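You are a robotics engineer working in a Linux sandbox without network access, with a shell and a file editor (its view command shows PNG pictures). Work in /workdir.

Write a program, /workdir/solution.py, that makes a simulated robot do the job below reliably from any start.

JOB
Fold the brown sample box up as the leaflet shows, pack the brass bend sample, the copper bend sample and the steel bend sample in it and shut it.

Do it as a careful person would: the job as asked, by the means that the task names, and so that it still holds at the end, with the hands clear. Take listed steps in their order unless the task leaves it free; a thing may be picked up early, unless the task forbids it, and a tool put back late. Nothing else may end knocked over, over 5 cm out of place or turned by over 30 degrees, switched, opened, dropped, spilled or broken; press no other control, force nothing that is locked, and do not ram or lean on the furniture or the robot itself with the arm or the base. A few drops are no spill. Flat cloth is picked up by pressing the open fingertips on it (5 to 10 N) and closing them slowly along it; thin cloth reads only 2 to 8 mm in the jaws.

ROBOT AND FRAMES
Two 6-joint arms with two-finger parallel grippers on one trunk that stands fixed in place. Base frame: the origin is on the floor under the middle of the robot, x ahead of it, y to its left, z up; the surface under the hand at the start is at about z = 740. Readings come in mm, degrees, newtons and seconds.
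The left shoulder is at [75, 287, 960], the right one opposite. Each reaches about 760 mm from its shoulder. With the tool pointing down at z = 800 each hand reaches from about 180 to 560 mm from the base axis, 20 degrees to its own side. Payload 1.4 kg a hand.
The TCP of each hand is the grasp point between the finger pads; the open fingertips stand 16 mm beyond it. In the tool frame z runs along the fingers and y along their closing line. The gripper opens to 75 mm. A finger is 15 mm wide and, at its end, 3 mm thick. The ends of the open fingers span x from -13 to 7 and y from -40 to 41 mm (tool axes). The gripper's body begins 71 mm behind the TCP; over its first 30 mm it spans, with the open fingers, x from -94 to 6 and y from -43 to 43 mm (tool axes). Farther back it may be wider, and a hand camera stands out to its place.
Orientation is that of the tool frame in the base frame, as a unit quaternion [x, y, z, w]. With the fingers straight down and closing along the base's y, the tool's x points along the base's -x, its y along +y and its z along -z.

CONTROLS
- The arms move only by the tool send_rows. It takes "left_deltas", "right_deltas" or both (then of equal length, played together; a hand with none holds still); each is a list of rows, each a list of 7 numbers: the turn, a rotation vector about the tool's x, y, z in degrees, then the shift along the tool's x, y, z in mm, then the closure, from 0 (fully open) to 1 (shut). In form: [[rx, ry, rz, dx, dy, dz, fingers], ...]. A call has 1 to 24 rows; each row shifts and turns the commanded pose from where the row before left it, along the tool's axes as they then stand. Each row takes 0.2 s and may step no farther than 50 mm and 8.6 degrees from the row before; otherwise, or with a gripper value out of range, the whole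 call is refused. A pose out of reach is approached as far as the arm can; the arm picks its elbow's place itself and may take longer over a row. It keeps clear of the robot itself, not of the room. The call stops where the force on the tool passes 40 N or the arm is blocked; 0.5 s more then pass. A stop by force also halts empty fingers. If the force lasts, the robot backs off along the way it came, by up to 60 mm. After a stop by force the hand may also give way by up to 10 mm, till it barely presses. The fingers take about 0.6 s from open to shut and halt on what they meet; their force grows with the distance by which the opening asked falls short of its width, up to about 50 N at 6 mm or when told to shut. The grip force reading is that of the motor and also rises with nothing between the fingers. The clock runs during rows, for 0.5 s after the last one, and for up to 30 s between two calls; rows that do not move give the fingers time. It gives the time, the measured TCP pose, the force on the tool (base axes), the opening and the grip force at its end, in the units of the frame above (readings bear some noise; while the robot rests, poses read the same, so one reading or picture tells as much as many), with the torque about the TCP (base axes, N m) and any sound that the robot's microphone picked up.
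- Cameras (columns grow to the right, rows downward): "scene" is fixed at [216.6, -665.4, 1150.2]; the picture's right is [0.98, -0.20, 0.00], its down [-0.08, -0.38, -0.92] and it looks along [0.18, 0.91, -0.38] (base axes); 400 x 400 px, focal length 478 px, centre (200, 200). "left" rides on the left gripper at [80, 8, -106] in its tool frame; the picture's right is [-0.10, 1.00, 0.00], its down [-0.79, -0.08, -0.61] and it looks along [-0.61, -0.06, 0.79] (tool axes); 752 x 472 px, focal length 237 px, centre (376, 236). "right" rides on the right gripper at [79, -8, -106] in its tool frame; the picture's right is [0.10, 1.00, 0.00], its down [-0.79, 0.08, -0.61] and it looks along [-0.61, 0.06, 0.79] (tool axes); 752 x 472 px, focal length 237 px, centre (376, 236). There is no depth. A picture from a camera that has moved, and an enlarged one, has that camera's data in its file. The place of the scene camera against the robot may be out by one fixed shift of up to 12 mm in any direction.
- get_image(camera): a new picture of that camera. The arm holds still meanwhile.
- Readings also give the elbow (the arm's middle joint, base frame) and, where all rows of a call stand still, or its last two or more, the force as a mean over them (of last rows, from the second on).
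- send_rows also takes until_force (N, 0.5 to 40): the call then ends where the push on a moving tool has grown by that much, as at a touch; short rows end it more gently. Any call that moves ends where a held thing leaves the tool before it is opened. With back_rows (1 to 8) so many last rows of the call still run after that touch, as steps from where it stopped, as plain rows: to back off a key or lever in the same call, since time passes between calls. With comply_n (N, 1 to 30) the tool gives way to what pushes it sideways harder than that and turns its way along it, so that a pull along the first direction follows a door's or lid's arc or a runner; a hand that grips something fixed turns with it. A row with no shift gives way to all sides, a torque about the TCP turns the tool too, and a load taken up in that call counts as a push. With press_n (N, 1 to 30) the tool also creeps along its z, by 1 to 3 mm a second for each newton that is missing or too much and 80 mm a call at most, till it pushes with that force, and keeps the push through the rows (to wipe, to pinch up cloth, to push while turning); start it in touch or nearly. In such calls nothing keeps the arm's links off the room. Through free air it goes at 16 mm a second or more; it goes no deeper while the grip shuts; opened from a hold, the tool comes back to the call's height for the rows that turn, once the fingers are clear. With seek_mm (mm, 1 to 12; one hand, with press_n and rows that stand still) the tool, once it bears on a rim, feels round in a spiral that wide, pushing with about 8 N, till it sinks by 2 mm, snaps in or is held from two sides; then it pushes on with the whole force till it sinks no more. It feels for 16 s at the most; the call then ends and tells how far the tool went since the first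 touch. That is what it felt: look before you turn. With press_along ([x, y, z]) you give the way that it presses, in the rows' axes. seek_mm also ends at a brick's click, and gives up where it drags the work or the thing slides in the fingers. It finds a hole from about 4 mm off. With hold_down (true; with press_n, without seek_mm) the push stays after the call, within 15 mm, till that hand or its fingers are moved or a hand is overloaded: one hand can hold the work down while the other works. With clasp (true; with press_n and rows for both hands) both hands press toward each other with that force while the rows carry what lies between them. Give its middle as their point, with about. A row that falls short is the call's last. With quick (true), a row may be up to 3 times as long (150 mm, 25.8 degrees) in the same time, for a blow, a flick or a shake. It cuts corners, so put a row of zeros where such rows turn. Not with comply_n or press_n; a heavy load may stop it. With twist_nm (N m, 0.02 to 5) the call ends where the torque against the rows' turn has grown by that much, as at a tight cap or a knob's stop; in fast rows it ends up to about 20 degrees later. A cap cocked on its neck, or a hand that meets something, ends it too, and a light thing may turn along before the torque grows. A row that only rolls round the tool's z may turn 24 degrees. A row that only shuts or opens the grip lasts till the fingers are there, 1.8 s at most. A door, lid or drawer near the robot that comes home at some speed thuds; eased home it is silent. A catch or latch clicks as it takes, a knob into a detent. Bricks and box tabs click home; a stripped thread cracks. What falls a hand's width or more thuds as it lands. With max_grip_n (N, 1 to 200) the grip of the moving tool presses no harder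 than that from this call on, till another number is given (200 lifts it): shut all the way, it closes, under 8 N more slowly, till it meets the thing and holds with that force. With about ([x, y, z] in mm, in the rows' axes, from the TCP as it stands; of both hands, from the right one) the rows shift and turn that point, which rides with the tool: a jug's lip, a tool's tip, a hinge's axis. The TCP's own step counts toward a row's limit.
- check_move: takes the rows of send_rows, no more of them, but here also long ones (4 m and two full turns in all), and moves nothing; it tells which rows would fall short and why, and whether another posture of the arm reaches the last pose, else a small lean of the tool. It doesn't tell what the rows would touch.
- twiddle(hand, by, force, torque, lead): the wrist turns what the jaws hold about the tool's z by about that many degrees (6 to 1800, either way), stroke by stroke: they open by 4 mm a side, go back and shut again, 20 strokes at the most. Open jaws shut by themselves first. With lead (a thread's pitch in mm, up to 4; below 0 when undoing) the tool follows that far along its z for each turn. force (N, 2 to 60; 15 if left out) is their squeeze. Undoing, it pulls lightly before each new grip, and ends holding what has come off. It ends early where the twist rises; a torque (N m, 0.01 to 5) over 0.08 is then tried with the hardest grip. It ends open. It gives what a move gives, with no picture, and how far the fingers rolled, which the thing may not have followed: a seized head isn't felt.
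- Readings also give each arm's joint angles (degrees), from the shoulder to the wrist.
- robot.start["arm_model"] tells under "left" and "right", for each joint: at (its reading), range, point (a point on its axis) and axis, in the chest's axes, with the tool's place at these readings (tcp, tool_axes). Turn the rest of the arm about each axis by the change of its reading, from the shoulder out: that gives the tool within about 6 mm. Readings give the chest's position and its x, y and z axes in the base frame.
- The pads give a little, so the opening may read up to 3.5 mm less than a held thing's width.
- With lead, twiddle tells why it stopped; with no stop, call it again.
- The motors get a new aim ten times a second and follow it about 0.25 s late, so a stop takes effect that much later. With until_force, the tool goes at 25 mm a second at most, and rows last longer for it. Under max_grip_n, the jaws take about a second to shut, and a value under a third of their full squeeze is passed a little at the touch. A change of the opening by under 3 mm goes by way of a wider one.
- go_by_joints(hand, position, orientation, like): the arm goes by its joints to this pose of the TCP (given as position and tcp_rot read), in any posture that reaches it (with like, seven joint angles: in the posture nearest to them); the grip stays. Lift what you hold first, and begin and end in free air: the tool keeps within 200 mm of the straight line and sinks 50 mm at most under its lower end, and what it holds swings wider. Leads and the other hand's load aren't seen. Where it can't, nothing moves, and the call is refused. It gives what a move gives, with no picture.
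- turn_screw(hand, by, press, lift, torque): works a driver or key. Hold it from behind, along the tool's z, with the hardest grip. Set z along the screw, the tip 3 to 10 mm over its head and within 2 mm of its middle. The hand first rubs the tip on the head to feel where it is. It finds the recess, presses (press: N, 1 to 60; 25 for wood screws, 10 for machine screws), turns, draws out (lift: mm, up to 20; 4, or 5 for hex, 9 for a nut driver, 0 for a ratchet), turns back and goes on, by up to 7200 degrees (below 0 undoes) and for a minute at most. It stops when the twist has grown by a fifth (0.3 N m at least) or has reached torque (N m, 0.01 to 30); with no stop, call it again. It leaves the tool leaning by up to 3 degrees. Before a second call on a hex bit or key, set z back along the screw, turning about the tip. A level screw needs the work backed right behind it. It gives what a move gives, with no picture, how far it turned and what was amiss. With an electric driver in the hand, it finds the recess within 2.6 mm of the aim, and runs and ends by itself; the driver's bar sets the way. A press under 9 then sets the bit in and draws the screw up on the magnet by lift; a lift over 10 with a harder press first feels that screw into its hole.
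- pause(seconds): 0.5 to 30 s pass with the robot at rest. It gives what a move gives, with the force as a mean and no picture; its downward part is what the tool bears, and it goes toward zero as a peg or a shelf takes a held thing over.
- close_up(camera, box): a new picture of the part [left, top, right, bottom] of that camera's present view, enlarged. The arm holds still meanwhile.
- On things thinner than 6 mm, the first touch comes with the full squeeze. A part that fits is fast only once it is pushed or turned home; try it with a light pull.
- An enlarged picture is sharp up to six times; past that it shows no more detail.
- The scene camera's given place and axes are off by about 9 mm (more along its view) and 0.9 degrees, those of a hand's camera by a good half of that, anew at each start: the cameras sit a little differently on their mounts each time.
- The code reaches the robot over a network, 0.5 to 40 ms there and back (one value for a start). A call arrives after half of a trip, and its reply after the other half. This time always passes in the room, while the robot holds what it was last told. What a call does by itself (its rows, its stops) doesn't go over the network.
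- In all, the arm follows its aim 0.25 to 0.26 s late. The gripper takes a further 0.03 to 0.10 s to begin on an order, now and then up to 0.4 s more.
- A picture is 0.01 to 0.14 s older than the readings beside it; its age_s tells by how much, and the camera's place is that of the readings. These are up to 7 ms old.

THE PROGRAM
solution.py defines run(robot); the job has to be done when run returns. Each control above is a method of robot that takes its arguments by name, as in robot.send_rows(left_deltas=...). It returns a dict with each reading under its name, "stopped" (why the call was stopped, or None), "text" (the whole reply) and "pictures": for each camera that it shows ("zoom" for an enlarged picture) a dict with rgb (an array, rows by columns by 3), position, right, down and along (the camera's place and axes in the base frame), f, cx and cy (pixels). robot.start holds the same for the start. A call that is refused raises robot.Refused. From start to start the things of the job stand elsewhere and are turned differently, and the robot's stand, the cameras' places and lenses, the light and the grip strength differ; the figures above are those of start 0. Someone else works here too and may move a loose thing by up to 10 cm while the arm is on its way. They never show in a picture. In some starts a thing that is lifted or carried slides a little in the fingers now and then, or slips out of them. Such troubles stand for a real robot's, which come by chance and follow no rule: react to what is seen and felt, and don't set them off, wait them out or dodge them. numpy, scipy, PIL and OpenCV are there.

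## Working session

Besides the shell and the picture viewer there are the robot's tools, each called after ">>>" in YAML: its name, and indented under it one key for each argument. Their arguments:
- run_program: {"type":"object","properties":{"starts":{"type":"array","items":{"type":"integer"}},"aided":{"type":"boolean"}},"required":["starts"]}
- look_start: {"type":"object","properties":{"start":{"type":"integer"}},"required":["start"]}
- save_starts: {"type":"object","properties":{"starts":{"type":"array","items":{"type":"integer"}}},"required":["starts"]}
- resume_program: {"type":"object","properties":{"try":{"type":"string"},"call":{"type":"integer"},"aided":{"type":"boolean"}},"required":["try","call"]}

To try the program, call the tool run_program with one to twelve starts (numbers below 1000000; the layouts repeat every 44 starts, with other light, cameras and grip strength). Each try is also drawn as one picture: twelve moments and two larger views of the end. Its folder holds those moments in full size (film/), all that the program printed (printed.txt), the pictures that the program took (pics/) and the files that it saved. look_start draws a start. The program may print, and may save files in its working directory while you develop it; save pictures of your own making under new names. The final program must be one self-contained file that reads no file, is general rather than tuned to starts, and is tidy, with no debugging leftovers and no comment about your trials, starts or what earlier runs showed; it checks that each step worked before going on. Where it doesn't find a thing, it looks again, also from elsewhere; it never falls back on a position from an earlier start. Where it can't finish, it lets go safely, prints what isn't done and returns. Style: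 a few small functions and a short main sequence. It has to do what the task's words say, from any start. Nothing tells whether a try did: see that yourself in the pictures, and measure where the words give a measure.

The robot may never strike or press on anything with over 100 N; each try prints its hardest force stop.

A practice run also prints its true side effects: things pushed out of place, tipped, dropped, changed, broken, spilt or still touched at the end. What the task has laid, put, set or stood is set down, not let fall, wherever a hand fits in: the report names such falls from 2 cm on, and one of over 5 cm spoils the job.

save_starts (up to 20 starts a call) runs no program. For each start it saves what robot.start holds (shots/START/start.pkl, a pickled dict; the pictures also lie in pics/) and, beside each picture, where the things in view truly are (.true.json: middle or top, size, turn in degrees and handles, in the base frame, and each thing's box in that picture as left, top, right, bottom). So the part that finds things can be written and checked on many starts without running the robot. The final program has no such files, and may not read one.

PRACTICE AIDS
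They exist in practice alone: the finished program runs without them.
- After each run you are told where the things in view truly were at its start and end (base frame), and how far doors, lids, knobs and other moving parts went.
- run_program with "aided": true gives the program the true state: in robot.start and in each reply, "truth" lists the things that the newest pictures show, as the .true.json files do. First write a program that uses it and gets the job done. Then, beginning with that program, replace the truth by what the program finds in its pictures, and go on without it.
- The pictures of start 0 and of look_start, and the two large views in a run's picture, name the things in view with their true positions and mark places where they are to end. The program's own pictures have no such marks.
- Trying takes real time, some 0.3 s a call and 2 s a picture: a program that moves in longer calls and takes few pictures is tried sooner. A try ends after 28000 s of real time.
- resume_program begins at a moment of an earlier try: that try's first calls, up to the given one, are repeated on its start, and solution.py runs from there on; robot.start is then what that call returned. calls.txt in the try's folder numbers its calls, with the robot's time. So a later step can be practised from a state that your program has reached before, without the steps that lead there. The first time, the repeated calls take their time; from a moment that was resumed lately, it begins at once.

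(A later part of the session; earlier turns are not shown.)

View /tmp/m.png

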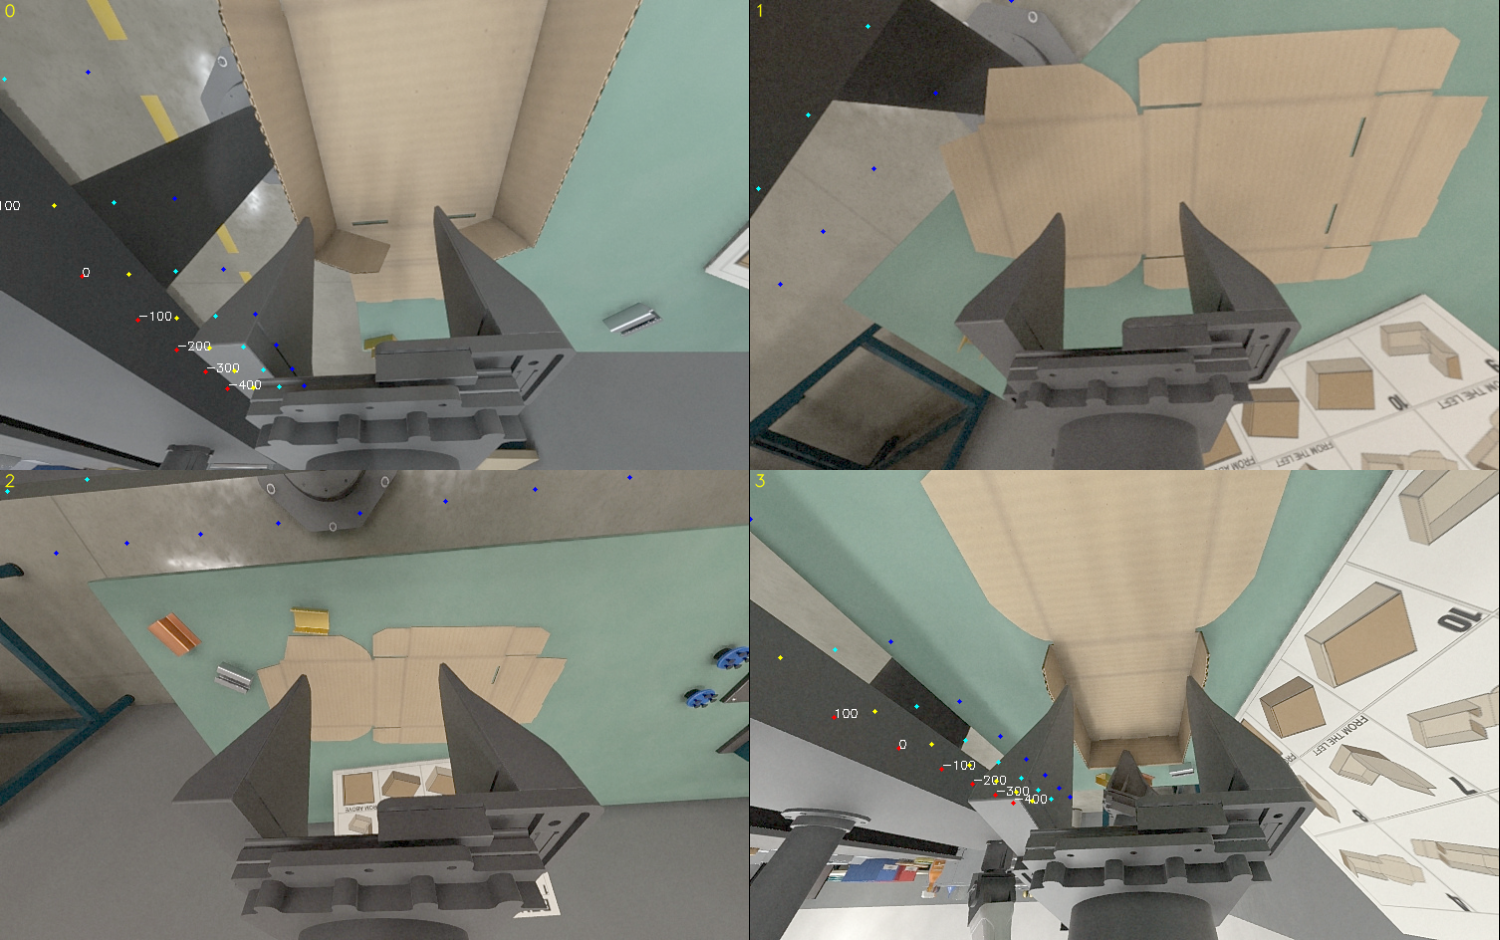

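```bash
cd /workdir; wc -l src/*.py; cat src/a_geom.py src/b_box.py src/c_arm.py
```

```text
   95 src/a_geom.py
  189 src/b_box.py
  147 src/c_arm.py
  299 src/d_rig.py
  205 src/e_look.py
  297 src/f_move.py
  426 src/g_fold.py
  136 src/h_lid.py
   54 src/i_main.py
 1848 total
"""Fold the sample box as its leaflet shows, pack the three bend samples and shut it.

Box frame: origin under the middle of the base, u across the box, v toward the lid, z up.
Lengths are in mm, forces in N, and angles in degrees except for the arms' joints.
"""
import contextlib
import itertools
import math
import re

import cv2
import numpy as np
from scipy.ndimage import map_coordinates
from scipy.spatial.transform import Rotation

TABLE = 740.0
DOWN = np.diag([-1.0, 1.0, -1.0])
TIP = np.array([0.0, 0.0, 16.0])


class Trouble(Exception):
    """A step did not go as it should."""


class OutOfReach(Trouble):
    """A hand cannot get to a pose."""


# ---------------------------------------------------------------- geometry

def vec(*values):
    return np.array(values, float)


def sin(degrees):
    return math.sin(math.radians(degrees))


def cos(degrees):
    return math.cos(math.radians(degrees))


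def rotv(v):
    angle = math.sqrt(np.dot(v, v))
    if angle < 1e-12:
        return np.eye(3)
    x, y, z = np.divide(v, angle)
    K = np.array([[0, -z, y], [z, 0, -x], [-y, x, 0]])
    return np.eye(3) + math.sin(angle) * K + (1 - math.cos(angle)) * K @ K


def logr(R):
    return Rotation.from_matrix(R).as_rotvec()


def rot(x=0.0, y=0.0, z=0.0):
    return rotv(np.radians([x, y, z]))


def pose(R, p):
    T = np.eye(4)
    T[:3, :3], T[:3, 3] = R, p
    return T


def inv(T):
    return pose(T[:3, :3].T, -T[:3, :3].T @ T[:3, 3])


def at(T, points):
    return np.asarray(points, float) @ T[:3, :3].T + T[:3, 3]


def raised(T, height):
    return pose(np.eye(3), [0, 0, height]) @ T


def axes_pose(axes, p):
    U, _, V = np.linalg.svd(np.array(axes).T)
    return pose(U @ V, p)


def tool_pose(place, yaw=0.0, roll=0.0, pitch=0.0, point=TIP):
    """The pose of a tool that points down, then is turned and leaned, with a point of it at a place."""
    R = rot(z=yaw) @ DOWN @ rot(x=roll) @ rot(y=pitch)
    return pose(R, np.array(place, float) - R @ point)


def between(A, B, mm=30.0, degrees=7.0, pivot=TIP, least=1):
    """Evenly spaced poses after A up to B, on which the pivot goes straight."""
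    turn = logr(A[:3, :3].T @ B[:3, :3])
    a, b = at(A, pivot), at(B, pivot)
    n = max(least, math.ceil(np.linalg.norm(b - a) / mm), math.ceil(np.degrees(np.linalg.norm(turn)) / degrees))
    turned = [(t, A[:3, :3] @ rotv(t * turn)) for t in np.arange(1, n + 1) / n]
    return [pose(R, a + t * (b - a) - R @ pivot) for t, R in turned]


# ---------------------------------------------------------------- the box

CARD = 3.0


def mirrored(outline):
    return [(-u, v) for u, v in reversed(outline)]


def whole(half):
    return half + mirrored(half)


def strip(u, v0, v1):
    return whole([(u, v0), (u, v1)])


SIDE = [(79, -80.6), (130.4, -80.6), (130.4, 80.6), (79, 80.6)]
FRONT_EAR = [(82.5, -140), (118.5, -140), (128.5, -120), (128.5, -80.6), (82.5, -80.6)]
BACK_EAR = [(82.5, 80.6), (128.5, 80.6), (128.5, 118.5), (118.5, 138.5), (82.5, 138.5)]
WING = [(74.6, 140), (80, 140.5), (90, 145), (100, 155), (110, 172), (118, 188), (118, 269), (74.6, 285)]
INNER = [(27, -190.5), (28, -193.5), (59, -193.5), (60, -190.5), (74, -190.5), (77, -142)]
SLOT = [(25.5, -80), (62, -80), (62, -75), (25.5, -75)]

# name: the panel it hangs on, a point of its crease, the way it points when flat, its outline
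PANELS = {
    'base': (None, (0, 0), (0, 1), strip(79, -84.2, 84.2)),
    'near side': ('base', (-79, 0), (-1, 0), mirrored(SIDE)),
    'far side': ('base', (79, 0), (1, 0), SIDE),
    'near front ear': ('near side', (-105.5, -80.6), (0, -1), mirrored(FRONT_EAR)),
    'far front ear': ('far side', (105.5, -80.6), (0, -1), FRONT_EAR),
    'near back ear': ('near side', (-105.5, 80.6), (0, 1), mirrored(BACK_EAR)),
    'far back ear': ('far side', (105.5, 80.6), (0, 1), BACK_EAR),
    'front wall': ('base', (0, -84.2), (0, -1), strip(80.5, -135.1, -84.2)),
    'wall top': ('front wall', (0, -135.1), (0, -1), strip(77, -142, -135.1)),
    'inner wall': ('wall top', (-18, -142), (0, -1), whole(INNER)),
    'back wall': ('base', (0, 84.2), (0, 1), strip(79, 84.2, 135.1)),
    'lid': ('back wall', (0, 135.1), (0, 1), strip(74.6, 135.1, 293.4)),
    'near wing': ('lid', (-74.6, 228), (-1, 0), mirrored(WING)),
    'far wing': ('lid', (74.6, 228), (1, 0), WING),
    'tuck': ('lid', (0, 293.4), (0, 1), whole([(70, 293.4), (58.5, 335)])),
}
NAMES = list(PANELS)


def panel_map():
    """Which panel lies at each quarter mm of the flat blank, counted from 1."""
    labels = np.zeros((2200, 1120), np.uint8)
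    shapes = [(k + 1, panel[3]) for k, panel in enumerate(PANELS.values())]
    for label, outline in shapes + [(0, SLOT), (0, mirrored(SLOT))]:
        cv2.fillPoly(labels, [np.round((np.array(outline) + (140, 200)) * 4).astype(np.int32)], label)
    return labels


def rim_points(step=5.0):
    """Points on both faces along all edges: place, direction of the edge, panel."""
    rows = []
    shapes = [(k, panel[3]) for k, panel in enumerate(PANELS.values())]
    for k, outline in shapes + [(0, SLOT), (0, mirrored(SLOT))]:
        for a, b in zip(np.array(outline, float), np.roll(outline, -1, 0)):
            length = np.linalg.norm(b - a)
            count = int((length - 2) / step)
            for t in (np.arange(count) + 0.5) / max(count, 1):
                rows += [[*(a + t * (b - a)), z, *(b - a) / length, 0, k] for z in (0, CARD)]
    rows = np.array(rows)
    return rows[:, :3], rows[:, 3:6], rows[:, 6].astype(int)


LABELS = panel_map()
RIM, RIM_WAY, RIM_PANEL = rim_points()


def crease(name):
    """A point on a panel's crease and the axis that folds it up, on the flat blank."""
    _, (u, v), (du, dv), _ = PANELS[name]
    return vec(u, v, CARD / 2), vec(dv, -du, 0)


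def folded(angles):
    """The pose of each panel in the box frame."""
    poses = [np.eye(4)]
    for name, angle in zip(NAMES[1:], angles[1:]):
        point, axis = crease(name)
        R = rotv(axis * math.radians(angle))
        poses.append(poses[NAMES.index(PANELS[name][0])] @ pose(R, point - R @ point))
    return np.array(poses)


def carries(name, other):
    return other is not None and (other == name or carries(name, PANELS[other][0]))


CARRIES = np.array([[carries(a, b) for b in NAMES] for a in NAMES])


def box_frame(place):
    return pose(rot(z=place[2]), [place[0], place[1], TABLE])


# ---------------------------------------------------------------- pictures

class Picture:
    """A camera picture, its colours evened out by the green of the table."""

    def __init__(self, data):
        self.f, self.centre = data['f'], vec(data['cx'], data['cy']) - 0.5
        self.given = axes_pose([data['right'], data['down'], data['along']], data['position'])
        rgb = cv2.GaussianBlur(data['rgb'].astype(np.float32), (0, 0), 0.7) + 1
        table = rgb[(rgb[..., 1] > 1.12 * rgb[..., 0]) & (rgb[..., 1] > rgb[..., 2]) & (rgb[..., 1] > 60)]
        if len(table) > 2000:
            rgb *= (vec(0.76, 1, 0.86) / np.median(table / table[:, 1:2], 0)).astype(np.float32)
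        self.rgb = rgb
        red, green, blue = np.moveaxis(rgb, 2, 0)
        self.card = (red > 1.08 * green) & (red < 1.5 * green) & (blue < 0.87 * green) & (blue > 0.52 * green) & (red > 40)
        self.table = (red < 0.9 * green) & (blue < green) & (green > 32)
        self.white = self.metal('steel') & (green > 100)
        self.redness = red - green

    def metal(self, name):
        red, green, blue = np.moveaxis(self.rgb, 2, 0)
        yellowish = blue < 1.24 * green - 0.5 * red
        return {'brass': yellowish & (blue < 0.58 * green) & (red > 30), 'copper': ~yellowish & (red > 1.45 * green) & (red > 45),
                'steel': (blue > 0.93 * green) & (red > 0.87 * green) & (red < 1.12 * green) & (green > 30)}[name]

    def pixels(self, points):
        return self.centre + self.f * points[..., :2] / np.maximum(points[..., 2:], 1e-3)

    def rays(self, pixels):
        return np.concatenate([(pixels - self.centre) / self.f, np.ones_like(pixels[..., :1])], -1)

    def read(self, layer, pixels, order=0):
        return map_coordinates(layer, [pixels[..., 1], pixels[..., 0]], order=order)

    def from_above(self, view, layer, grid, height=0.0):
        """A layer of the picture, laid onto a level grid of places; 0 where the camera doesn't see them well."""
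        points = at(inv(view), np.insert(grid, 2, TABLE + height, -1))
        seen = (points[..., 2] > 30) & (np.linalg.norm(points, axis=-1) < 2.4 * (view[2, 3] - TABLE))
        return self.read(layer.astype(np.float32), self.pixels(points), 1) * seen


def covered(poses, rays):
    """Which rays from the camera meet a panel; the panels' poses are in the camera's frame."""
    hit = np.zeros(len(rays), bool)
    for k, T in enumerate(poses):
        eye, ways = inv(T)[:3, 3], rays @ T[:3, :3]
        for z in (0, CARD / 2, CARD):
            depth = (z - eye[2]) / (ways[:, 2] + 1e-12)
            cell = np.clip((eye[:2] + depth[:, None] * ways[:, :2] + (140.1, 200.1)) * 4, 0, (1119, 2199)).astype(int)
            hit |= (depth > 0) & (LABELS[cell[:, 1], cell[:, 0]] == k + 1)
    return hit


def rim_in(poses, which):
    T = poses[RIM_PANEL[which]]
    return np.einsum('nij,nj->ni', T[:, :3, :3], RIM[which]) + T[:, :3, 3]


def silhouette(picture, poses, panels):
    """The rim points of these panels that bound the box in a picture, their pixels and outward normals."""
    which = np.nonzero(panels[RIM_PANEL])[0]
    points = rim_in(poses, which)
    pixels = picture.pixels(points)
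    way = picture.pixels(points + np.einsum('nij,nj->ni', poses[RIM_PANEL[which], :3, :3], RIM_WAY[which])) - pixels
    normals = way[:, ::-1] * (1, -1) / (np.linalg.norm(way, axis=1)[:, None] + 1e-9)
    inside = (points[:, 2] > 30) & (pixels > 4).all(1) & (pixels < np.array(picture.card.shape[::-1]) - 5).all(1)
    which, pixels, normals = which[inside], pixels[inside], normals[inside]
    step = normals * (0.35 * picture.f / points[inside, 2:])
    ahead, behind = (covered(poses, picture.rays(pixels + way * step)) for way in (1, -1))
    normals[ahead] *= -1
    keep = (ahead != behind) & ~covered(poses, picture.rays(pixels + 4.5 * normals))
    return which[keep], pixels[keep], normals[keep]


def find_edges(picture, pixels, normals, reach):
    """How far along each normal the nearest edge from card to table lies, or nan."""
    offsets = np.arange(-reach - 3, reach + 3.1, 0.5)
    line = pixels[:, None] + normals[:, None] * offsets[:, None]
    card, table = (picture.read(layer.view(np.uint8), line) > 0 for layer in (picture.card, picture.table))
    redness = picture.read(picture.redness, line, 1)
    fall = redness[:, 3:-9] + redness[:, 4:-8] - redness[:, 8:-4] - redness[:, 9:-3]
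    score = fall * ((card[:, :-12] | card[:, 2:-10]) & (table[:, 12:] | table[:, 10:-2]))
    best = (score * (1 - 0.4 * abs(offsets[6:-6]) / reach)).argmax(1).clip(2, fall.shape[1] - 3)
    near = best[:, None] + np.arange(-2, 3)
    best = np.take_along_axis(near, np.take_along_axis(fall, near, 1).argmax(1)[:, None], 1)[:, 0].clip(1, fall.shape[1] - 2)
    before, peak, after = (fall[np.arange(len(best)), best + k] for k in (-1, 0, 1))
    shift = np.clip(0.5 * (after - before) / np.maximum(2 * peak - before - after, 1e-3), -1, 1)
    return np.where(score.max(1, initial=0) > 15, offsets[6:-6][best] + 0.5 * shift, np.nan)


# ---------------------------------------------------------------- the arms

JOINTS = [0, 1, 3, 4, 5, 6]
EASY = np.radians([0, 40, 90, 40, 90, 0])
STIFFNESS = vec(80, 80, 80, 10, 10, 10) * 1000
# An arm's errors: joint offsets, sag, shift and tilt of its base, shift and turn of its camera, play.
ARM_ERROR = np.r_[np.zeros(6), -0.4, -0.1, -2, -2.5, np.zeros(17)]
ARM_DOUBT = np.r_[1, 1.5, 1.5, 2.5, 2, 3, 0.5, 0.5, 0.7, 1, 10, 5, 6, 0.5, 1, 5, 5, 5, 0.6, 0.6, 0.6, [0.12] * 6]
FINGERTIPS = np.array([[6, -39.4, 16], [6, 39.4, 16]])


class Chain:
    """The kinematics of an arm as its motors read it."""

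    def __init__(self, model, chest):
        self.zero, self.limits = (np.radians(np.array(model[key])[JOINTS]) for key in ('at', 'range'))
        self.points = np.array(model['point'])[JOINTS] + chest
        self.axes = np.array(model['axis'])[JOINTS]
        self.axes /= np.linalg.norm(self.axes, axis=1)[:, None]
        self.tool = axes_pose(model['tool_axes'], np.array(model['tcp']) + chest)

    def links(self, q):
        """The tool's pose, and a point and the axis of each joint."""
        R, shift, points, axes = np.eye(3), np.zeros(3), [], []
        for point, axis, angle in zip(self.points, self.axes, q - self.zero):
            points.append(R @ point + shift)
            axes.append(R @ axis)
            R = R @ rotv(axis * angle)
            shift = points[-1] - R @ point
        return pose(R, shift) @ self.tool, np.array(points), np.array(axes)

    def forward(self, q):
        return self.links(q)[0]

    def levers(self, q, point):
        """How a point of the tool moves with each joint."""
        T, points, axes = self.links(q)
        return np.cross(axes, at(T, point) - points)

    def inverse(self, goal, q):
        """Joint angles for a pose, and by how much they miss it."""
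        for _ in range(40):
            T, points, axes = self.links(q)
            miss = np.r_[goal[:3, 3] - T[:3, 3], 200 * logr(goal[:3, :3] @ T[:3, :3].T)]
            if miss @ miss < 0.01:
                break
            J = np.vstack([np.cross(axes, T[:3, 3] - points).T, 200 * axes.T])
            step = np.linalg.solve(J.T @ J + 25 * np.eye(6), J.T @ miss)
            q = np.clip(q + step * min(1, 0.4 / abs(step).max()), *self.limits.T)
        return q, np.linalg.norm(miss)


class Arm:
    """An arm with soft joints: where it really is, and what to order so that it goes and pushes as wanted."""

    def __init__(self, start, name, slots, state):
        self.name, self.slots, self.state = name, slots, state
        self.chain = Chain(start['arm_model'][name], vec(0, 0, 960))
        self.take(start)
        self.mount = inv(self.reading) @ Picture(start['pictures'][name]).given
        self.ordered, self.opening, self.point, self.brightest = self.reading, 75.0, TIP, 0
        self.calibrated = False
        self.relax()

    def relax(self):
        """Drops all aims and pushes."""
        self.aim, self.goal = self.q, self.pose
        self.lead, self.bias, self.push, self.twist = np.zeros(6), np.zeros(6), np.zeros(3), np.zeros(3)

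    def take(self, reply):
        name = self.name
        self.reading = pose(Rotation.from_quat(reply[name + '_tcp_rot']).as_matrix(), reply[name + '_position'])
        self.q = self.chain.inverse(self.reading, np.radians(np.array(reply[name + '_joint angles'])[JOINTS]))[0]
        self.gap, self.grip = reply[name + '_finger_gap'], reply[name + '_gripper_force']

    def load(self, q):
        return self.chain.levers(q, (-44, 0, -100))[:, 2] / 300

    def real(self, q, error=None):
        error = self.state[self.slots] if error is None else error
        T = self.chain.forward(q + np.radians(error[:6] + error[21:] + np.r_[0, error[6:10], 0] * self.load(q)))
        base, R = self.chain.points[0], rot(*error[13:15])
        return pose(R, base + error[10:13] - R @ base) @ T

    @property
    def pose(self):
        return self.real(self.q)

    def lens(self, error):
        return self.mount @ pose(rot(*error[18:21]), error[15:18])

    def view(self, error, q=None):
        return self.real(self.q if q is None else q, error) @ self.lens(error)

    def solve(self, goal, q):
        for _ in range(2):
            q, miss = self.chain.inverse(goal @ inv(self.real(q)) @ self.chain.forward(q), q)
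        return q, miss

    def order(self):
        """The pose to order: ahead of the aim by the joints' friction and by what the push and the twist need."""
        load = abs(self.load(self.aim))
        friction = np.radians([0.22, 0.35 + 0.6 * load[1], 0.45 + 0.25 * load[2], 0.65, 0.6, 0.6])
        levers = self.chain.levers(self.aim, self.point)
        strain = (levers @ self.push + self.chain.links(self.aim)[2] @ self.twist) / STIFFNESS
        q = self.aim + self.lead * friction + self.bias + strain / max(1, np.linalg.norm(strain @ levers) / 104)
        return self.chain.forward(np.clip(q, self.chain.limits[:, 0] + 0.02, self.chain.limits[:, 1] - 0.02))

    def head_for(self, goal):
        q, miss = self.solve(goal, self.aim)
        if miss > 8:
            raise OutOfReach(f'the {self.name} hand cannot reach')
        self.lead = np.clip(self.lead + (q - self.aim) / math.radians(0.25), -1, 1)
        self.aim, self.goal = q, goal

    def easy(self, goal, gap=75):
        """Whether a pose lies well within the joints' ranges and clear of the robot's stand."""
        camera, *parts = at(goal, [self.mount[:3, 3], (0, gap / 2, 16), (0, -gap / 2, 16), (-94, 43, -71), (-94, -43, -71),
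                                   (0, 43, -71), (0, -43, -71), (-44, 0, -220)])
        if (camera[0] < 218 and camera[2] < 893) or min(part[0] for part in parts) < 192:
            return False
        q, miss = self.solve(goal, EASY)
        q = np.degrees(q)
        return miss < 1 and q[2] > 35 and abs(q[3]) < 80 and abs(q[5]) < 110

    def bearing(self, place):
        x, y = place[:2] - self.chain.points[0, :2]
        return math.degrees(math.atan2(y, x))

    def distance(self, places):
        return np.linalg.norm(places[..., :2] - self.chain.points[0, :2], axis=-1)

    def toward(self, place, distance):
        """The spot at a distance from the arm's base in the direction of a place."""
        return self.chain.points[0, :2] + distance * vec(cos(self.bearing(place)), sin(self.bearing(place)))

    def leaned(self, goal, gap=75):
        """The pose, leaned about the fingertips as far as is needed to reach it."""
        tip = at(goal, TIP)
        axis = np.cross(tip - self.chain.points[0], [0, 0, 1])
        for angle in np.radians([*range(0, 76, 5), -5, -10, -15, -20]):
            R = rotv(axis / np.linalg.norm(axis) * angle) @ goal[:3, :3]
            if self.easy(pose(R, tip - R @ TIP), gap):
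                return pose(R, tip - R @ TIP)
        raise OutOfReach(f'the {self.name} hand cannot reach')
```

```bash
cd /workdir; cat src/d_rig.py src/e_look.py
```

```text
# ---------------------------------------------------------------- the robot and what it knows

PLACE, ANGLES = np.arange(54, 57), np.arange(57, 57 + len(NAMES))
PLAY = np.r_[21:27, 48:54]
FIRST_GUESS = np.r_[ARM_ERROR, ARM_ERROR, 400, 120, 15, np.zeros(len(NAMES))]
FIRST_DOUBT = np.r_[ARM_DOUBT, ARM_DOUBT, 15, 15, 4, [0.1] * len(NAMES)]


class Rig:
    """The robot, with one joint estimate of its own errors and of the box's place and folds."""

    def __init__(self, robot):
        self.robot = robot
        self.state, self.cov = FIRST_GUESS.copy(), np.diag(FIRST_DOUBT ** 2)
        self.left = Arm(robot.start, 'left', np.arange(27), self.state)
        self.right = Arm(robot.start, 'right', np.arange(27, 54), self.state)
        self.table, self.samples, self.packed, self.carried = None, {}, set(), None
        self.clicks, self.mishaps, self.locked = 0, 0, False

    @property
    def box(self):
        return box_frame(self.state[PLACE])

    def angle(self, name):
        return self.state[ANGLES[NAMES.index(name)]]

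    def forget(self, slots, value, doubt):
        self.state[slots] = value
        self.cov[slots, :] = self.cov[:, slots] = 0
        self.cov[slots, slots] = np.square(doubt)

    def expect(self, name, angle, doubt):
        self.forget(ANGLES[NAMES.index(name)], angle, doubt)

    def loosen(self, mm, degrees):
        self.cov[PLACE, PLACE] += np.square([mm, mm, degrees])

    def tool(self, *arguments):
        """A tool pose given in the box frame."""
        return self.box @ tool_pose(*arguments)

    def where(self, arm):
        return at(inv(self.box) @ arm.pose, arm.point)

    def picture(self, arm):
        return Picture(self.robot.get_image(camera=arm.name)['pictures'][arm.name])

    def send(self, orders, **options):
        """Sends lists of (pose, opening) to the arms, after asking whether they can follow."""
        first, count = 0, max(len(rows) for rows in orders.values())
        while first < count:
            call, ends, last = {}, {}, min(count, first + 24)
            for arm, rows in orders.items():
                T, deltas = arm.ordered, []
                for k in range(first, last):
                    target, opening = rows[min(k, len(rows) - 1)]
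                    step = inv(T) @ target
                    turn, shift = logr(step[:3, :3]), step[:3, 3]
                    part = 1 / max(1, np.linalg.norm(turn) / math.radians(8.5), np.linalg.norm(shift) / 49)
                    deltas.append(np.r_[np.degrees(turn * part), shift * part, np.clip(1 - opening / 75, 0, 1)].tolist())
                    T = T @ pose(rotv(turn * part), shift * part)
                call[arm.name + '_deltas'], ends[arm] = deltas, T
            verdict = self.robot.check_move(**call)['text']
            if 'short' in verdict:
                raise Trouble(verdict[:200])
            reply = self.robot.send_rows(**call, **options)
            stop = reply['stopped'] or ('a pose is out of reach' if 'out of reach' in reply['text'] else None)
            self.clicks += str(reply.get('heard')).count('click')
            for arm in (self.left, self.right):
                arm.take(reply)
                arm.ordered = arm.reading if stop else ends.get(arm, arm.ordered)
            if not stop:
                first = last
            elif 'left the tool' in stop:
                first, count = first + int(re.search(r'row (\d+)', stop).group(1)) - 1, count + 2
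                for arm in {self.left, self.right} - set(orders):
                    self.send({arm: [(arm.order(), arm.opening)] * 3})
            else:
                for arm in orders if 'out of reach' in reply['text'] else ():
                    self.stay(arm.name, reply)
                raise Trouble(stop)

    def stay(self, hand, reply):
        """Orders the pose that a hand is in; after a call that fell short, its last order is unknown."""
        with contextlib.suppress(self.robot.Refused):
            self.robot.go_by_joints(hand=hand, position=reply[hand + '_position'], orientation=reply[hand + '_tcp_rot'],
                                    like=reply[hand + '_joint angles'])

    def play(self, paths, hold=0, **options):
        """Moves arms along paths. A step is a pose, or a pose with new push, point or opening."""
        orders = {arm: [] for arm in paths}
        try:
            for arm, rows in orders.items():
                for step in paths[arm]:
                    goal, changes = step if isinstance(step, tuple) else (step, {})
                    vars(arm).update(changes)
                    arm.head_for(goal)
                    rows.append((arm.order(), arm.opening))
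                rows += rows[-1:] * hold
            self.send(orders, **options)
        except Trouble:
            for arm in paths:
                arm.relax()
            raise

    def go(self, arm, goal, mm=30, degrees=7, hold=0, **options):
        self.play({arm: between(arm.goal, goal, mm, degrees)}, hold, **options)

    def fly(self, arm, goal, hold=0, **options):
        """Goes to a pose through free air, by the joints, and no lower than on the straight line."""
        line = between(arm.goal, goal, 32, 6.5)
        joints = np.linspace(arm.aim, arm.solve(goal, EASY)[0], len(line) + 1)[1:-1]
        path = [raised(T, max(0, (at(straight, TIP) - at(T, TIP))[2])) for T, straight in zip(map(arm.real, joints), line)]
        self.play({arm: path + [goal]}, hold, **options)

    def ramp(self, arm, goals, force):
        """A path on which the push changes evenly to a force given in the box frame."""
        change = self.box[:3, :3] @ force - arm.push
        return [(goal, dict(push=arm.push + change * (k + 1) / len(goals))) for k, goal in enumerate(goals)]

    def press(self, arm, force, goal=None, mm=3, rows=4, hold=1):
        goals = between(arm.goal, arm.goal if goal is None else goal, mm, 3, arm.point, rows)
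        self.play({arm: self.ramp(arm, goals, force)}, hold)

    def settle(self, arm, tolerance=1.0, tries=2):
        """Takes up what friction has left between the tool and its goal."""
        for _ in range(tries):
            if np.linalg.norm(at(arm.pose, arm.point) - at(arm.goal, arm.point)) < tolerance:
                return
            miss = arm.aim - arm.q
            off = abs(miss) > math.radians(0.08)
            short = off & (miss * arm.lead > 0)
            arm.bias = np.clip(arm.bias + 0.8 * miss * short, -0.02, 0.02)
            arm.lead = np.where(off & ~short, np.sign(miss), arm.lead)
            self.send({arm: [(arm.order(), arm.opening)] * 2})

    def land(self, arm, goal, force):
        """Sets the tool down by position and only then builds up a push, which would drive it aside in the air."""
        self.go(arm, raised(goal, 9), mm=20, hold=2)
        self.settle(arm, 1.5)
        self.go(arm, raised(goal, -5), mm=3.5, hold=1)
        self.press(arm, force, goal, rows=5)

    def feel(self, arm, goal):
        """How much higher than a pose the tool really meets what lies under it."""
        self.go(arm, raised(goal, 10), mm=15, hold=2)
        self.settle(arm, 1.5)
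        self.go(arm, raised(goal, -9), mm=3, hold=2)
        return (at(arm.pose, arm.point) - at(goal, arm.point))[2]

    def lift(self, arm, height):
        if arm.push.any():
            self.press(arm, np.zeros(3), hold=0)
        self.go(arm, raised(arm.goal, height), mm=15)

    def back_out(self, arm, length):
        """Draws the fingers back along their length."""
        if arm.push.any():
            self.press(arm, np.zeros(3), hold=0)
        self.go(arm, arm.goal @ pose(np.eye(3), (0, 0, -length)), mm=15)


# ---------------------------------------------------------------- seeing the box

def seen_from(eye, state):
    return inv(eye.view(state[eye.slots])) @ box_frame(state[PLACE])


def edge_slopes(rig, eye, picture, which, normals):
    """How far each rim point moves along its normal with each number of the state."""
    view = seen_from(eye, rig.state)
    poses = view @ folded(rig.state[ANGLES])
    points = rim_in(poses, which)
    pull = np.c_[normals, -(normals * points[:, :2]).sum(1) / points[:, 2]] * picture.f / points[:, 2:]
    slopes = np.zeros((len(which), len(rig.state)))
    for slot in np.r_[eye.slots, PLACE]:
        nudged = rig.state.copy()
        nudged[slot] += 0.01
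        slopes[:, slot] = ((at(seen_from(eye, nudged) @ inv(view), points) - points) * pull).sum(1) / 0.01
    for k, name in enumerate(NAMES[1:], 1):
        point, axis = crease(name)
        swing = np.cross(poses[k, :3, :3] @ axis, points - at(poses[k], point))
        slopes[:, ANGLES[k]] = np.radians((swing * pull).sum(1)) * CARRIES[k, RIM_PANEL[which]]
    return slopes


def best_angle(rig, eye, picture, panels, low, likely, high):
    """The fold of some panels at which most of the box's outline lies on edges in the picture."""
    view, angles = seen_from(eye, rig.state), rig.state[ANGLES]
    tried, scores = np.arange(low, high + 1, 1.5), []
    for angle in tried:
        angles[panels] = angle
        _, pixels, normals = silhouette(picture, view @ folded(angles), CARRIES[panels].any(0))
        offsets = find_edges(picture, pixels, normals, 3)
        on_table = picture.read(picture.table.view(np.uint8), pixels - 3 * normals)
        scores.append(np.nansum(1 / (1 + offsets ** 2)) - 0.5 * on_table.sum() - 0.04 * abs(angle - likely))
    return tried[np.argmax(scores)]


def fit_box(rig, eye, picture, ranges=None, place=None):
    """Fits the whole estimate to a picture, setting out from a place of the box if one is given.

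    ranges gives the least, likely and most of uncertain folds, by a name or by the names of folds that go alike.
    Returns the number of outline points that then lie on an edge, and of those that miss.
    """
    ranges = [([NAMES.index(name) for name in np.atleast_1d(names)], limits) for names, limits in (ranges or {}).items()]
    rig.forget(PLAY, 0, ARM_DOUBT[-1])
    for unsure, (_, likely, _) in ranges:
        rig.forget(ANGLES[unsure], likely, 8)
    prior, firmness = rig.state.copy(), np.linalg.inv(rig.cov)
    panels = ~CARRIES[[k for unsure, _ in ranges for k in unsure]].any(0)
    if place is not None:
        rig.state[PLACE] = place
    for reach in (12, 8, 5, 3, 2) if place is None else (20, 12, 8, 5, 3, 2):
        if reach == 3:
            for unsure, limits in ranges:
                prior[ANGLES[unsure]] = rig.state[ANGLES[unsure]] = best_angle(rig, eye, picture, unsure, *limits)
            panels[:] = True
        which, pixels, normals = silhouette(picture, seen_from(eye, rig.state) @ folded(rig.state[ANGLES]), panels)
        offsets = find_edges(picture, pixels, normals, reach)
        found = np.isfinite(offsets)
        slopes, change = edge_slopes(rig, eye, picture, which[found], normals[found]), np.zeros(len(prior))
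        for _ in range(4):
            misses = offsets[found] - slopes @ change
            weighed = slopes.T / (1 + (misses / (0.3 + reach / 6)) ** 2) / 1.2 ** 2
            total = firmness + weighed @ slopes
            change += np.linalg.solve(total, weighed @ misses - firmness @ (rig.state + change - prior))
        rig.state += change
    rig.cov = np.linalg.inv(total)
    rig.forget(PLAY, 0, ARM_DOUBT[-1])
    astray = picture.read(picture.table.view(np.uint8), pixels - 3 * normals) | picture.read(picture.card.view(np.uint8), pixels + 3 * normals)
    return int((abs(misses) < 1.2).sum()), int((astray[~found] > 0).sum())


def search_box(rig, eye, picture, shifts, turns):
    """The place, among shifts and turns of the present one, at which the outline fits the picture best."""
    view, place = inv(eye.view(rig.state[eye.slots])), rig.state[PLACE]
    poses = folded(rig.state[ANGLES])
    grid = np.mgrid[-150:151:14, -210:351:14, 3:4].reshape(3, -1).T.astype(float)
    cells = np.clip((grid[:, :2] + (140, 200)) * 4, 0, (1119, 2199)).astype(int)
    labels = LABELS[cells[:, 1], cells[:, 0]].astype(int)
    T = poses[labels[labels > 0] - 1]
    points = np.einsum('nij,nj->ni', T[:, :3, :3], grid[labels > 0]) + T[:, :3, 3]
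    worth = cv2.GaussianBlur(picture.card - picture.table.astype(np.float32), (0, 0), 2)
    offsets = np.array([(x, y, 0) for x in shifts[0] for y in shifts[1]], float)
    scores = [picture.read(worth, picture.pixels(at(view, at(box_frame(place + (0, 0, turn)), points) + offsets[:, None]))).sum(1)
              for turn in turns]
    turn, offset = np.unravel_index(np.argmax(scores), np.shape(scores))
    return place + offsets[offset] + (0, 0, turns[turn])


def dark_fold(rig, eye, picture, name):
    """The fold at which an ear shows as a dark patch on the lighter card behind it; 0 if it doesn't."""
    k, angles, shade = NAMES.index(name), rig.state[ANGLES], np.log(picture.rgb.sum(2))
    which = np.nonzero((RIM_PANEL == k) & (abs(RIM[:, 1]) > 97))[0]
    found = [(0.65, 0)]
    for angles[k] in range(46, 112, 2):
        poses = seen_from(eye, rig.state) @ folded(angles)
        points = rim_in(poses, which)
        pixels = picture.pixels(points)
        way = picture.pixels(points + RIM_WAY[which] @ poses[k, :3, :3].T) - pixels
        normals = way[:, ::-1] * (1, -1) / np.linalg.norm(way, axis=1)[:, None]
        normals *= np.sign(((pixels - pixels.mean(0)) * normals).sum(1))[:, None]
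        for shift in itertools.product((-3, 0, 3), repeat=2):
            inner, outer = pixels + shift - 3 * normals, pixels + shift + 3 * normals
            step = np.clip((picture.read(shade, outer, 1) - picture.read(shade, inner, 1)) / 0.2, -1, 1)
            found.append((abs(np.mean(step * picture.read(picture.card.view(np.uint8), inner))), angles[k]))
    return max(found)[1]


def find_fingertips(brightest, guesses):
    """The pixels of both open fingertips in the brightest of several pictures, where only the fingers are dark."""
    tips = []
    for corner in guesses.astype(int) - (30, 25):
        patch = cv2.resize(brightest[corner[1]:corner[1] + 60, corner[0]:corner[0] + 60], None, fx=5, fy=5, interpolation=cv2.INTER_CUBIC)
        level = (np.percentile(patch[-40:], 15) + np.percentile(patch[:100], 30)) / 2
        for _ in range(2):
            labels = cv2.connectedComponents((patch < level).astype(np.uint8))[1]
            rows, columns = np.nonzero(labels == np.bincount(labels[-1], minlength=2)[1:].argmax() + 1)
            top = rows.min()
            column = int(round(columns[rows < top + 8].mean()))
            level = (np.median(patch[top + 25:top + 35, column - 3:column + 4])
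                     + np.median(patch[max(0, top - 25):max(1, top - 12), column - 10:column + 11])) / 2
        tips.append(corner + vec(column + 0.5, top) / 5 - 0.5)
    return np.array(tips)


def fit_fingertips(rig, arm, picture):
    """Finds how the hand's camera sits, from where it shows the fingertips."""
    def expected(state):
        return picture.pixels(at(inv(arm.lens(state[arm.slots])), FINGERTIPS)).ravel()

    misses = find_fingertips(arm.brightest, expected(rig.state).reshape(2, 2)).ravel() - expected(rig.state)
    slopes = np.array([expected(rig.state + nudge) - expected(rig.state) for nudge in np.eye(len(rig.state)) * 0.01]).T / 0.01
    gain = rig.cov @ slopes.T @ np.linalg.inv(slopes @ rig.cov @ slopes.T + np.eye(4) * 0.4 ** 2)
    rig.state += gain @ misses
    rig.cov -= gain @ slopes @ rig.cov


# ---------------------------------------------------------------- looking round

def look(rig, arm, goal=None, ranges=None):
    """Takes a picture, from a new pose if one is given, and fits the estimate to it; None if it fits too poorly."""
    if goal is not None:
        rig.fly(arm, goal, hold=2)
    picture = rig.picture(arm)
    if arm.gap > 73:
        arm.brightest = np.maximum(arm.brightest, picture.rgb[..., :2].max(2))
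    before = rig.state.copy(), rig.cov.copy()
    good, bad = fit_box(rig, arm, picture, ranges)
    if good > 3 * bad + 20:
        return picture
    glimpsed = good > 22
    fits = [(15, before), (good - bad + 10, (rig.state.copy(), rig.cov))]
    rig.state[:], rig.cov = before[0], before[1].copy()
    place = search_box(rig, arm, picture, [np.arange(-120, 121, 8)] * 2, np.arange(-40, 41, 4))
    rig.loosen(*(40, 10) if arm.calibrated else (0, 0))
    good, bad = fit_box(rig, arm, picture, ranges, place)
    _, best = max(fits + [(good - bad, (rig.state.copy(), rig.cov))], key=lambda fit: fit[0])
    rig.state[:], rig.cov = best
    if best is before and arm.calibrated and not glimpsed:
        raise Trouble('the box is not to be seen')
    return None if best is before else picture


def park(rig, arm):
    """Takes a hand up and out to its own side, open."""
    goal = tool_pose((300, 380 if arm is rig.left else -330, TABLE + 195))
    if np.linalg.norm((goal - arm.goal)[:3, 3]) > 20:
        if at(arm.goal, TIP)[2] < TABLE + 65:
            rig.lift(arm, TABLE + 70 - at(arm.goal, TIP)[2])
        arm.opening, arm.point = 75, TIP
        rig.fly(arm, goal)


def sight(rig, arm, goal):
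    """A picture from a pose, and where the camera then is."""
    arm.opening, arm.point = 75, TIP
    rig.fly(arm, goal, hold=2)
    return rig.picture(arm), arm.view(rig.state[arm.slots])


def find_box(rig):
    """Starts the estimate afresh from a picture of the whole table, taken from elsewhere after each mishap."""
    rig.forget(np.arange(len(FIRST_GUESS)), FIRST_GUESS, FIRST_DOUBT)
    for arm in (rig.left, rig.right):
        arm.calibrated = False
        arm.relax()
    park(rig, rig.right)
    picture, _ = sight(rig, rig.left, tool_pose((270 + 15 * rig.mishaps, 110 + 70 * sin(120 * rig.mishaps), TABLE + 240)))
    rig.state[PLACE] = search_box(rig, rig.left, picture, (np.arange(-200, 201, 16), np.arange(-250, 251, 16)), np.arange(-90, 91, 6))
    fit_box(rig, rig.left, picture, place=rig.state[PLACE])


# place of the fingertips in the box frame, yaw, roll and pitch
VIEWS = {'left': [((-20, 0, 130), 0, 0, 10), ((-20, 60, 70), -90, 15, 0), ((20, 40, 70), -90, -20, -10),
                  ((0, 230, 70), -80, 0, 0), ((0, 200, 70), 0, -15, 10)],
         'right': [((0, -60, 120), 10, 0, 0), ((-20, -60, 60), 70, -15, 0), ((20, -40, 60), 0, -35, 5),
                   ((20, -110, 60), 0, 15, -10), ((-30, -60, 70), -40, -10, 0)]}


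def calibrate(rig, arm):
    """Learns an arm's errors from pictures of the blank."""
    picture = None
    for place, yaw, *lean in VIEWS[arm.name]:
        spot = at(rig.box, place)
        bearing = arm.bearing(spot)
        x, y = arm.toward(spot, min(arm.distance(spot), 570))
        goal = tool_pose((max(x, 290), y, spot[2]), np.clip(yaw + rig.state[PLACE[2]], bearing - 95, bearing + 95), *lean)
        with contextlib.suppress(OutOfReach):
            picture = look(rig, arm, arm.leaned(goal)) or picture
    if picture is None:
        raise Trouble('the box is not to be seen')
    fit_fingertips(rig, arm, picture)
    arm.calibrated = True


def look_round(rig, arm, places):
    sights = [sight(rig, arm, arm.leaned(tool_pose((x, y, TABLE + 170), yaw))) for x, y, yaw in places]
    park(rig, arm)
    return sights


LEFT_VIEWS = [(380, 400, 0), (300, 250, 0), (400, 130, -20)]
RIGHT_VIEWS = [(400, 40, 20), (300, -80, 60), (480, -130, 10), (330, -230, 0), (470, -290, -20), (300, -330, 0)]
CELL = 4
GRID = np.moveaxis(np.mgrid[120:860:CELL, -560:700:CELL], 0, -1).astype(float)


def disc(radius):
    return cv2.getStructuringElement(cv2.MORPH_ELLIPSE, (2 * int(radius) + 1,) * 2)


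def hull_of(mask):
    if not mask.any():
        raise Trouble('a picture does not show what it should')
    return cv2.fillConvexPoly(np.zeros(mask.shape, np.uint8), cv2.convexHull(cv2.findNonZero(mask.astype(np.uint8))), 1)


def opened(mask, radius):
    return cv2.morphologyEx(mask.astype(np.uint8), cv2.MORPH_OPEN, disc(radius))


def small_parts(mask):
    _, labels, boxes, _ = cv2.connectedComponentsWithStats(mask.astype(np.uint8), connectivity=4)
    return boxes[labels, 2:4].max(2) * CELL < 110


def largest(mask):
    labels = cv2.connectedComponents(mask.astype(np.uint8))[1]
    return labels == np.bincount(labels.ravel(), minlength=2)[1:].argmax() + 1


def depth_in(mask):
    """How far each cell lies inside a region; below zero outside it."""
    inner, outer = (cv2.distanceTransform((mask == side).astype(np.uint8), cv2.DIST_L2, 5) for side in (1, 0))
    return CELL * (inner - outer - 0.5 * np.sign(inner - outer))


class Table:
    """Where the table is, and how far it is free of the leaflet and whatever else stands at its back.

    The table's rim is green too, so a place counts as its top only if there is green under it as well.
    """

    def __init__(self, rig, sights):
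        green, under, white = (np.array([picture.from_above(view, getattr(picture, layer), GRID, height) > 0.5 for picture, view in sights])
                               for layer, height in (('table', 0), ('table', -30), ('white', 0)))
        cells = np.clip((at(inv(rig.box), np.insert(GRID, 2, TABLE, -1))[..., :2] + (140, 200)) * 4, 0, (1119, 2199)).astype(int)
        blank = cv2.dilate(LABELS[cells[..., 1], cells[..., 0]], disc(1)) > 0
        seen = largest(opened(green.any(0) | blank, 2))
        self.top = depth_in(hull_of(seen & (green & under).any(0) & ~blank))
        free = seen & (blank | (green.sum(0) > white.sum(0)))
        for sample in rig.samples.values():
            free |= np.linalg.norm(GRID - sample[:2], axis=2) < 42
        free = cv2.morphologyEx(free.astype(np.uint8), cv2.MORPH_CLOSE, disc(2))
        self.free = depth_in(opened((free == 0) & (self.top > 8) & (GRID[..., 0] > 420), 2) == 0)

    @staticmethod
    def read(layer, places):
        return map_coordinates(layer, np.moveaxis((places[..., :2] - GRID[0, 0]) / CELL, -1, 0), order=1, mode='nearest')


# name: its width, and its place in the tray
SAMPLES = {'copper': (50, (28, 4)), 'brass': (32, (-32, -22)), 'steel': (36, (-32, 29))}


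def spot_sample(name, sights, allowed):
    """The place where pictures best show a small patch of a metal's colour with table or card all round it, or None."""
    ring = (disc(12) - np.pad(disc(9), 3)).astype(np.float32)
    score, seen = 0, 0.5
    for picture, view in sights:
        metal, ground = (picture.from_above(view, layer, GRID, 10) for layer in (picture.metal(name), picture.table | picture.card))
        seen += cv2.GaussianBlur(np.maximum(metal, ground), (0, 0), 3)
        metal[~small_parts(metal > 0.5) & ~small_parts(opened(metal > 0.5, 3))] *= 0.1
        score += cv2.GaussianBlur(metal, (0, 0), 3) * np.clip((cv2.filter2D(ground, -1, ring / ring.sum()) - 0.55) / 0.35, 0, 1)
    score *= allowed / seen
    return np.r_[GRID.reshape(-1, 2)[score.argmax()], 0] if score.max() > 0.1 else None


def sample_pose(name, picture, view, guess):
    """A sample's middle, and the direction of its length, along which most of its edges run."""
    grid = np.moveaxis(np.mgrid[-50:51, -50:51], 0, -1) + guess[:2]
    metal = opened(picture.from_above(view, picture.metal(name), grid, 13) > 0.5, 1) * np.pad(disc(44), 6)
    body = hull_of(largest(cv2.morphologyEx(metal, cv2.MORPH_CLOSE, disc(7))))
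    dx, dy = np.gradient(picture.from_above(view, np.log(picture.rgb.sum(2)), grid, 13))
    edges = (dx + 1j * dy)[cv2.dilate(body, disc(2)) > 0]
    weight, way = np.minimum(abs(edges), 0.15) ** 2, np.angle(edges)
    yaw = np.angle((weight * np.exp(4j * way)).sum()) / 4
    across = (weight * np.cos(2 * (way - yaw))).sum() > 0
    return np.r_[grid[body > 0].mean(0), math.degrees(yaw) + 90 * across]


def survey(rig):
    """Finds the blank, learns the arms' errors from it, maps the table and finds the samples."""
    find_box(rig)
    calibrate(rig, rig.left)
    sights = look_round(rig, rig.left, LEFT_VIEWS)
    calibrate(rig, rig.right)
    sights += look_round(rig, rig.right, RIGHT_VIEWS)
    found = {name: spot_sample(name, sights, GRID[..., 1] < 400) for name in SAMPLES}
    rig.samples = {name: place for name, place in found.items() if place is not None}
    rig.table = Table(rig, sights)


def find_sample(rig, name):
    """Looks closely at a sample; where it isn't, looks over the whole table for it."""
    arm, allowed = rig.right, (rig.table.free > 0) & (rig.table.top > 0) & (GRID[..., 1] < 400)
    park(rig, rig.left)
    for _ in range(4):
        guess = rig.samples.pop(name, None)
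        guess = spot_sample(name, look_round(rig, arm, RIGHT_VIEWS), allowed) if guess is None else guess
        if guess is None:
            continue
        x, y = arm.toward(guess, np.clip(arm.distance(guess) + 45, 270, 520))
        picture, view = sight(rig, arm, arm.leaned(tool_pose((max(x, 240), y, TABLE + 85), arm.bearing(guess))))
        place = spot_sample(name, [(picture, view)], allowed & (np.linalg.norm(GRID - guess[:2], axis=2) < 140))
        if place is not None:
            rig.samples[name] = sample_pose(name, picture, view, place)
            if np.linalg.norm((place - guess)[:2]) < 30:
                return rig.samples[name]
    raise Trouble(f'the {name} sample is not to be seen')
```

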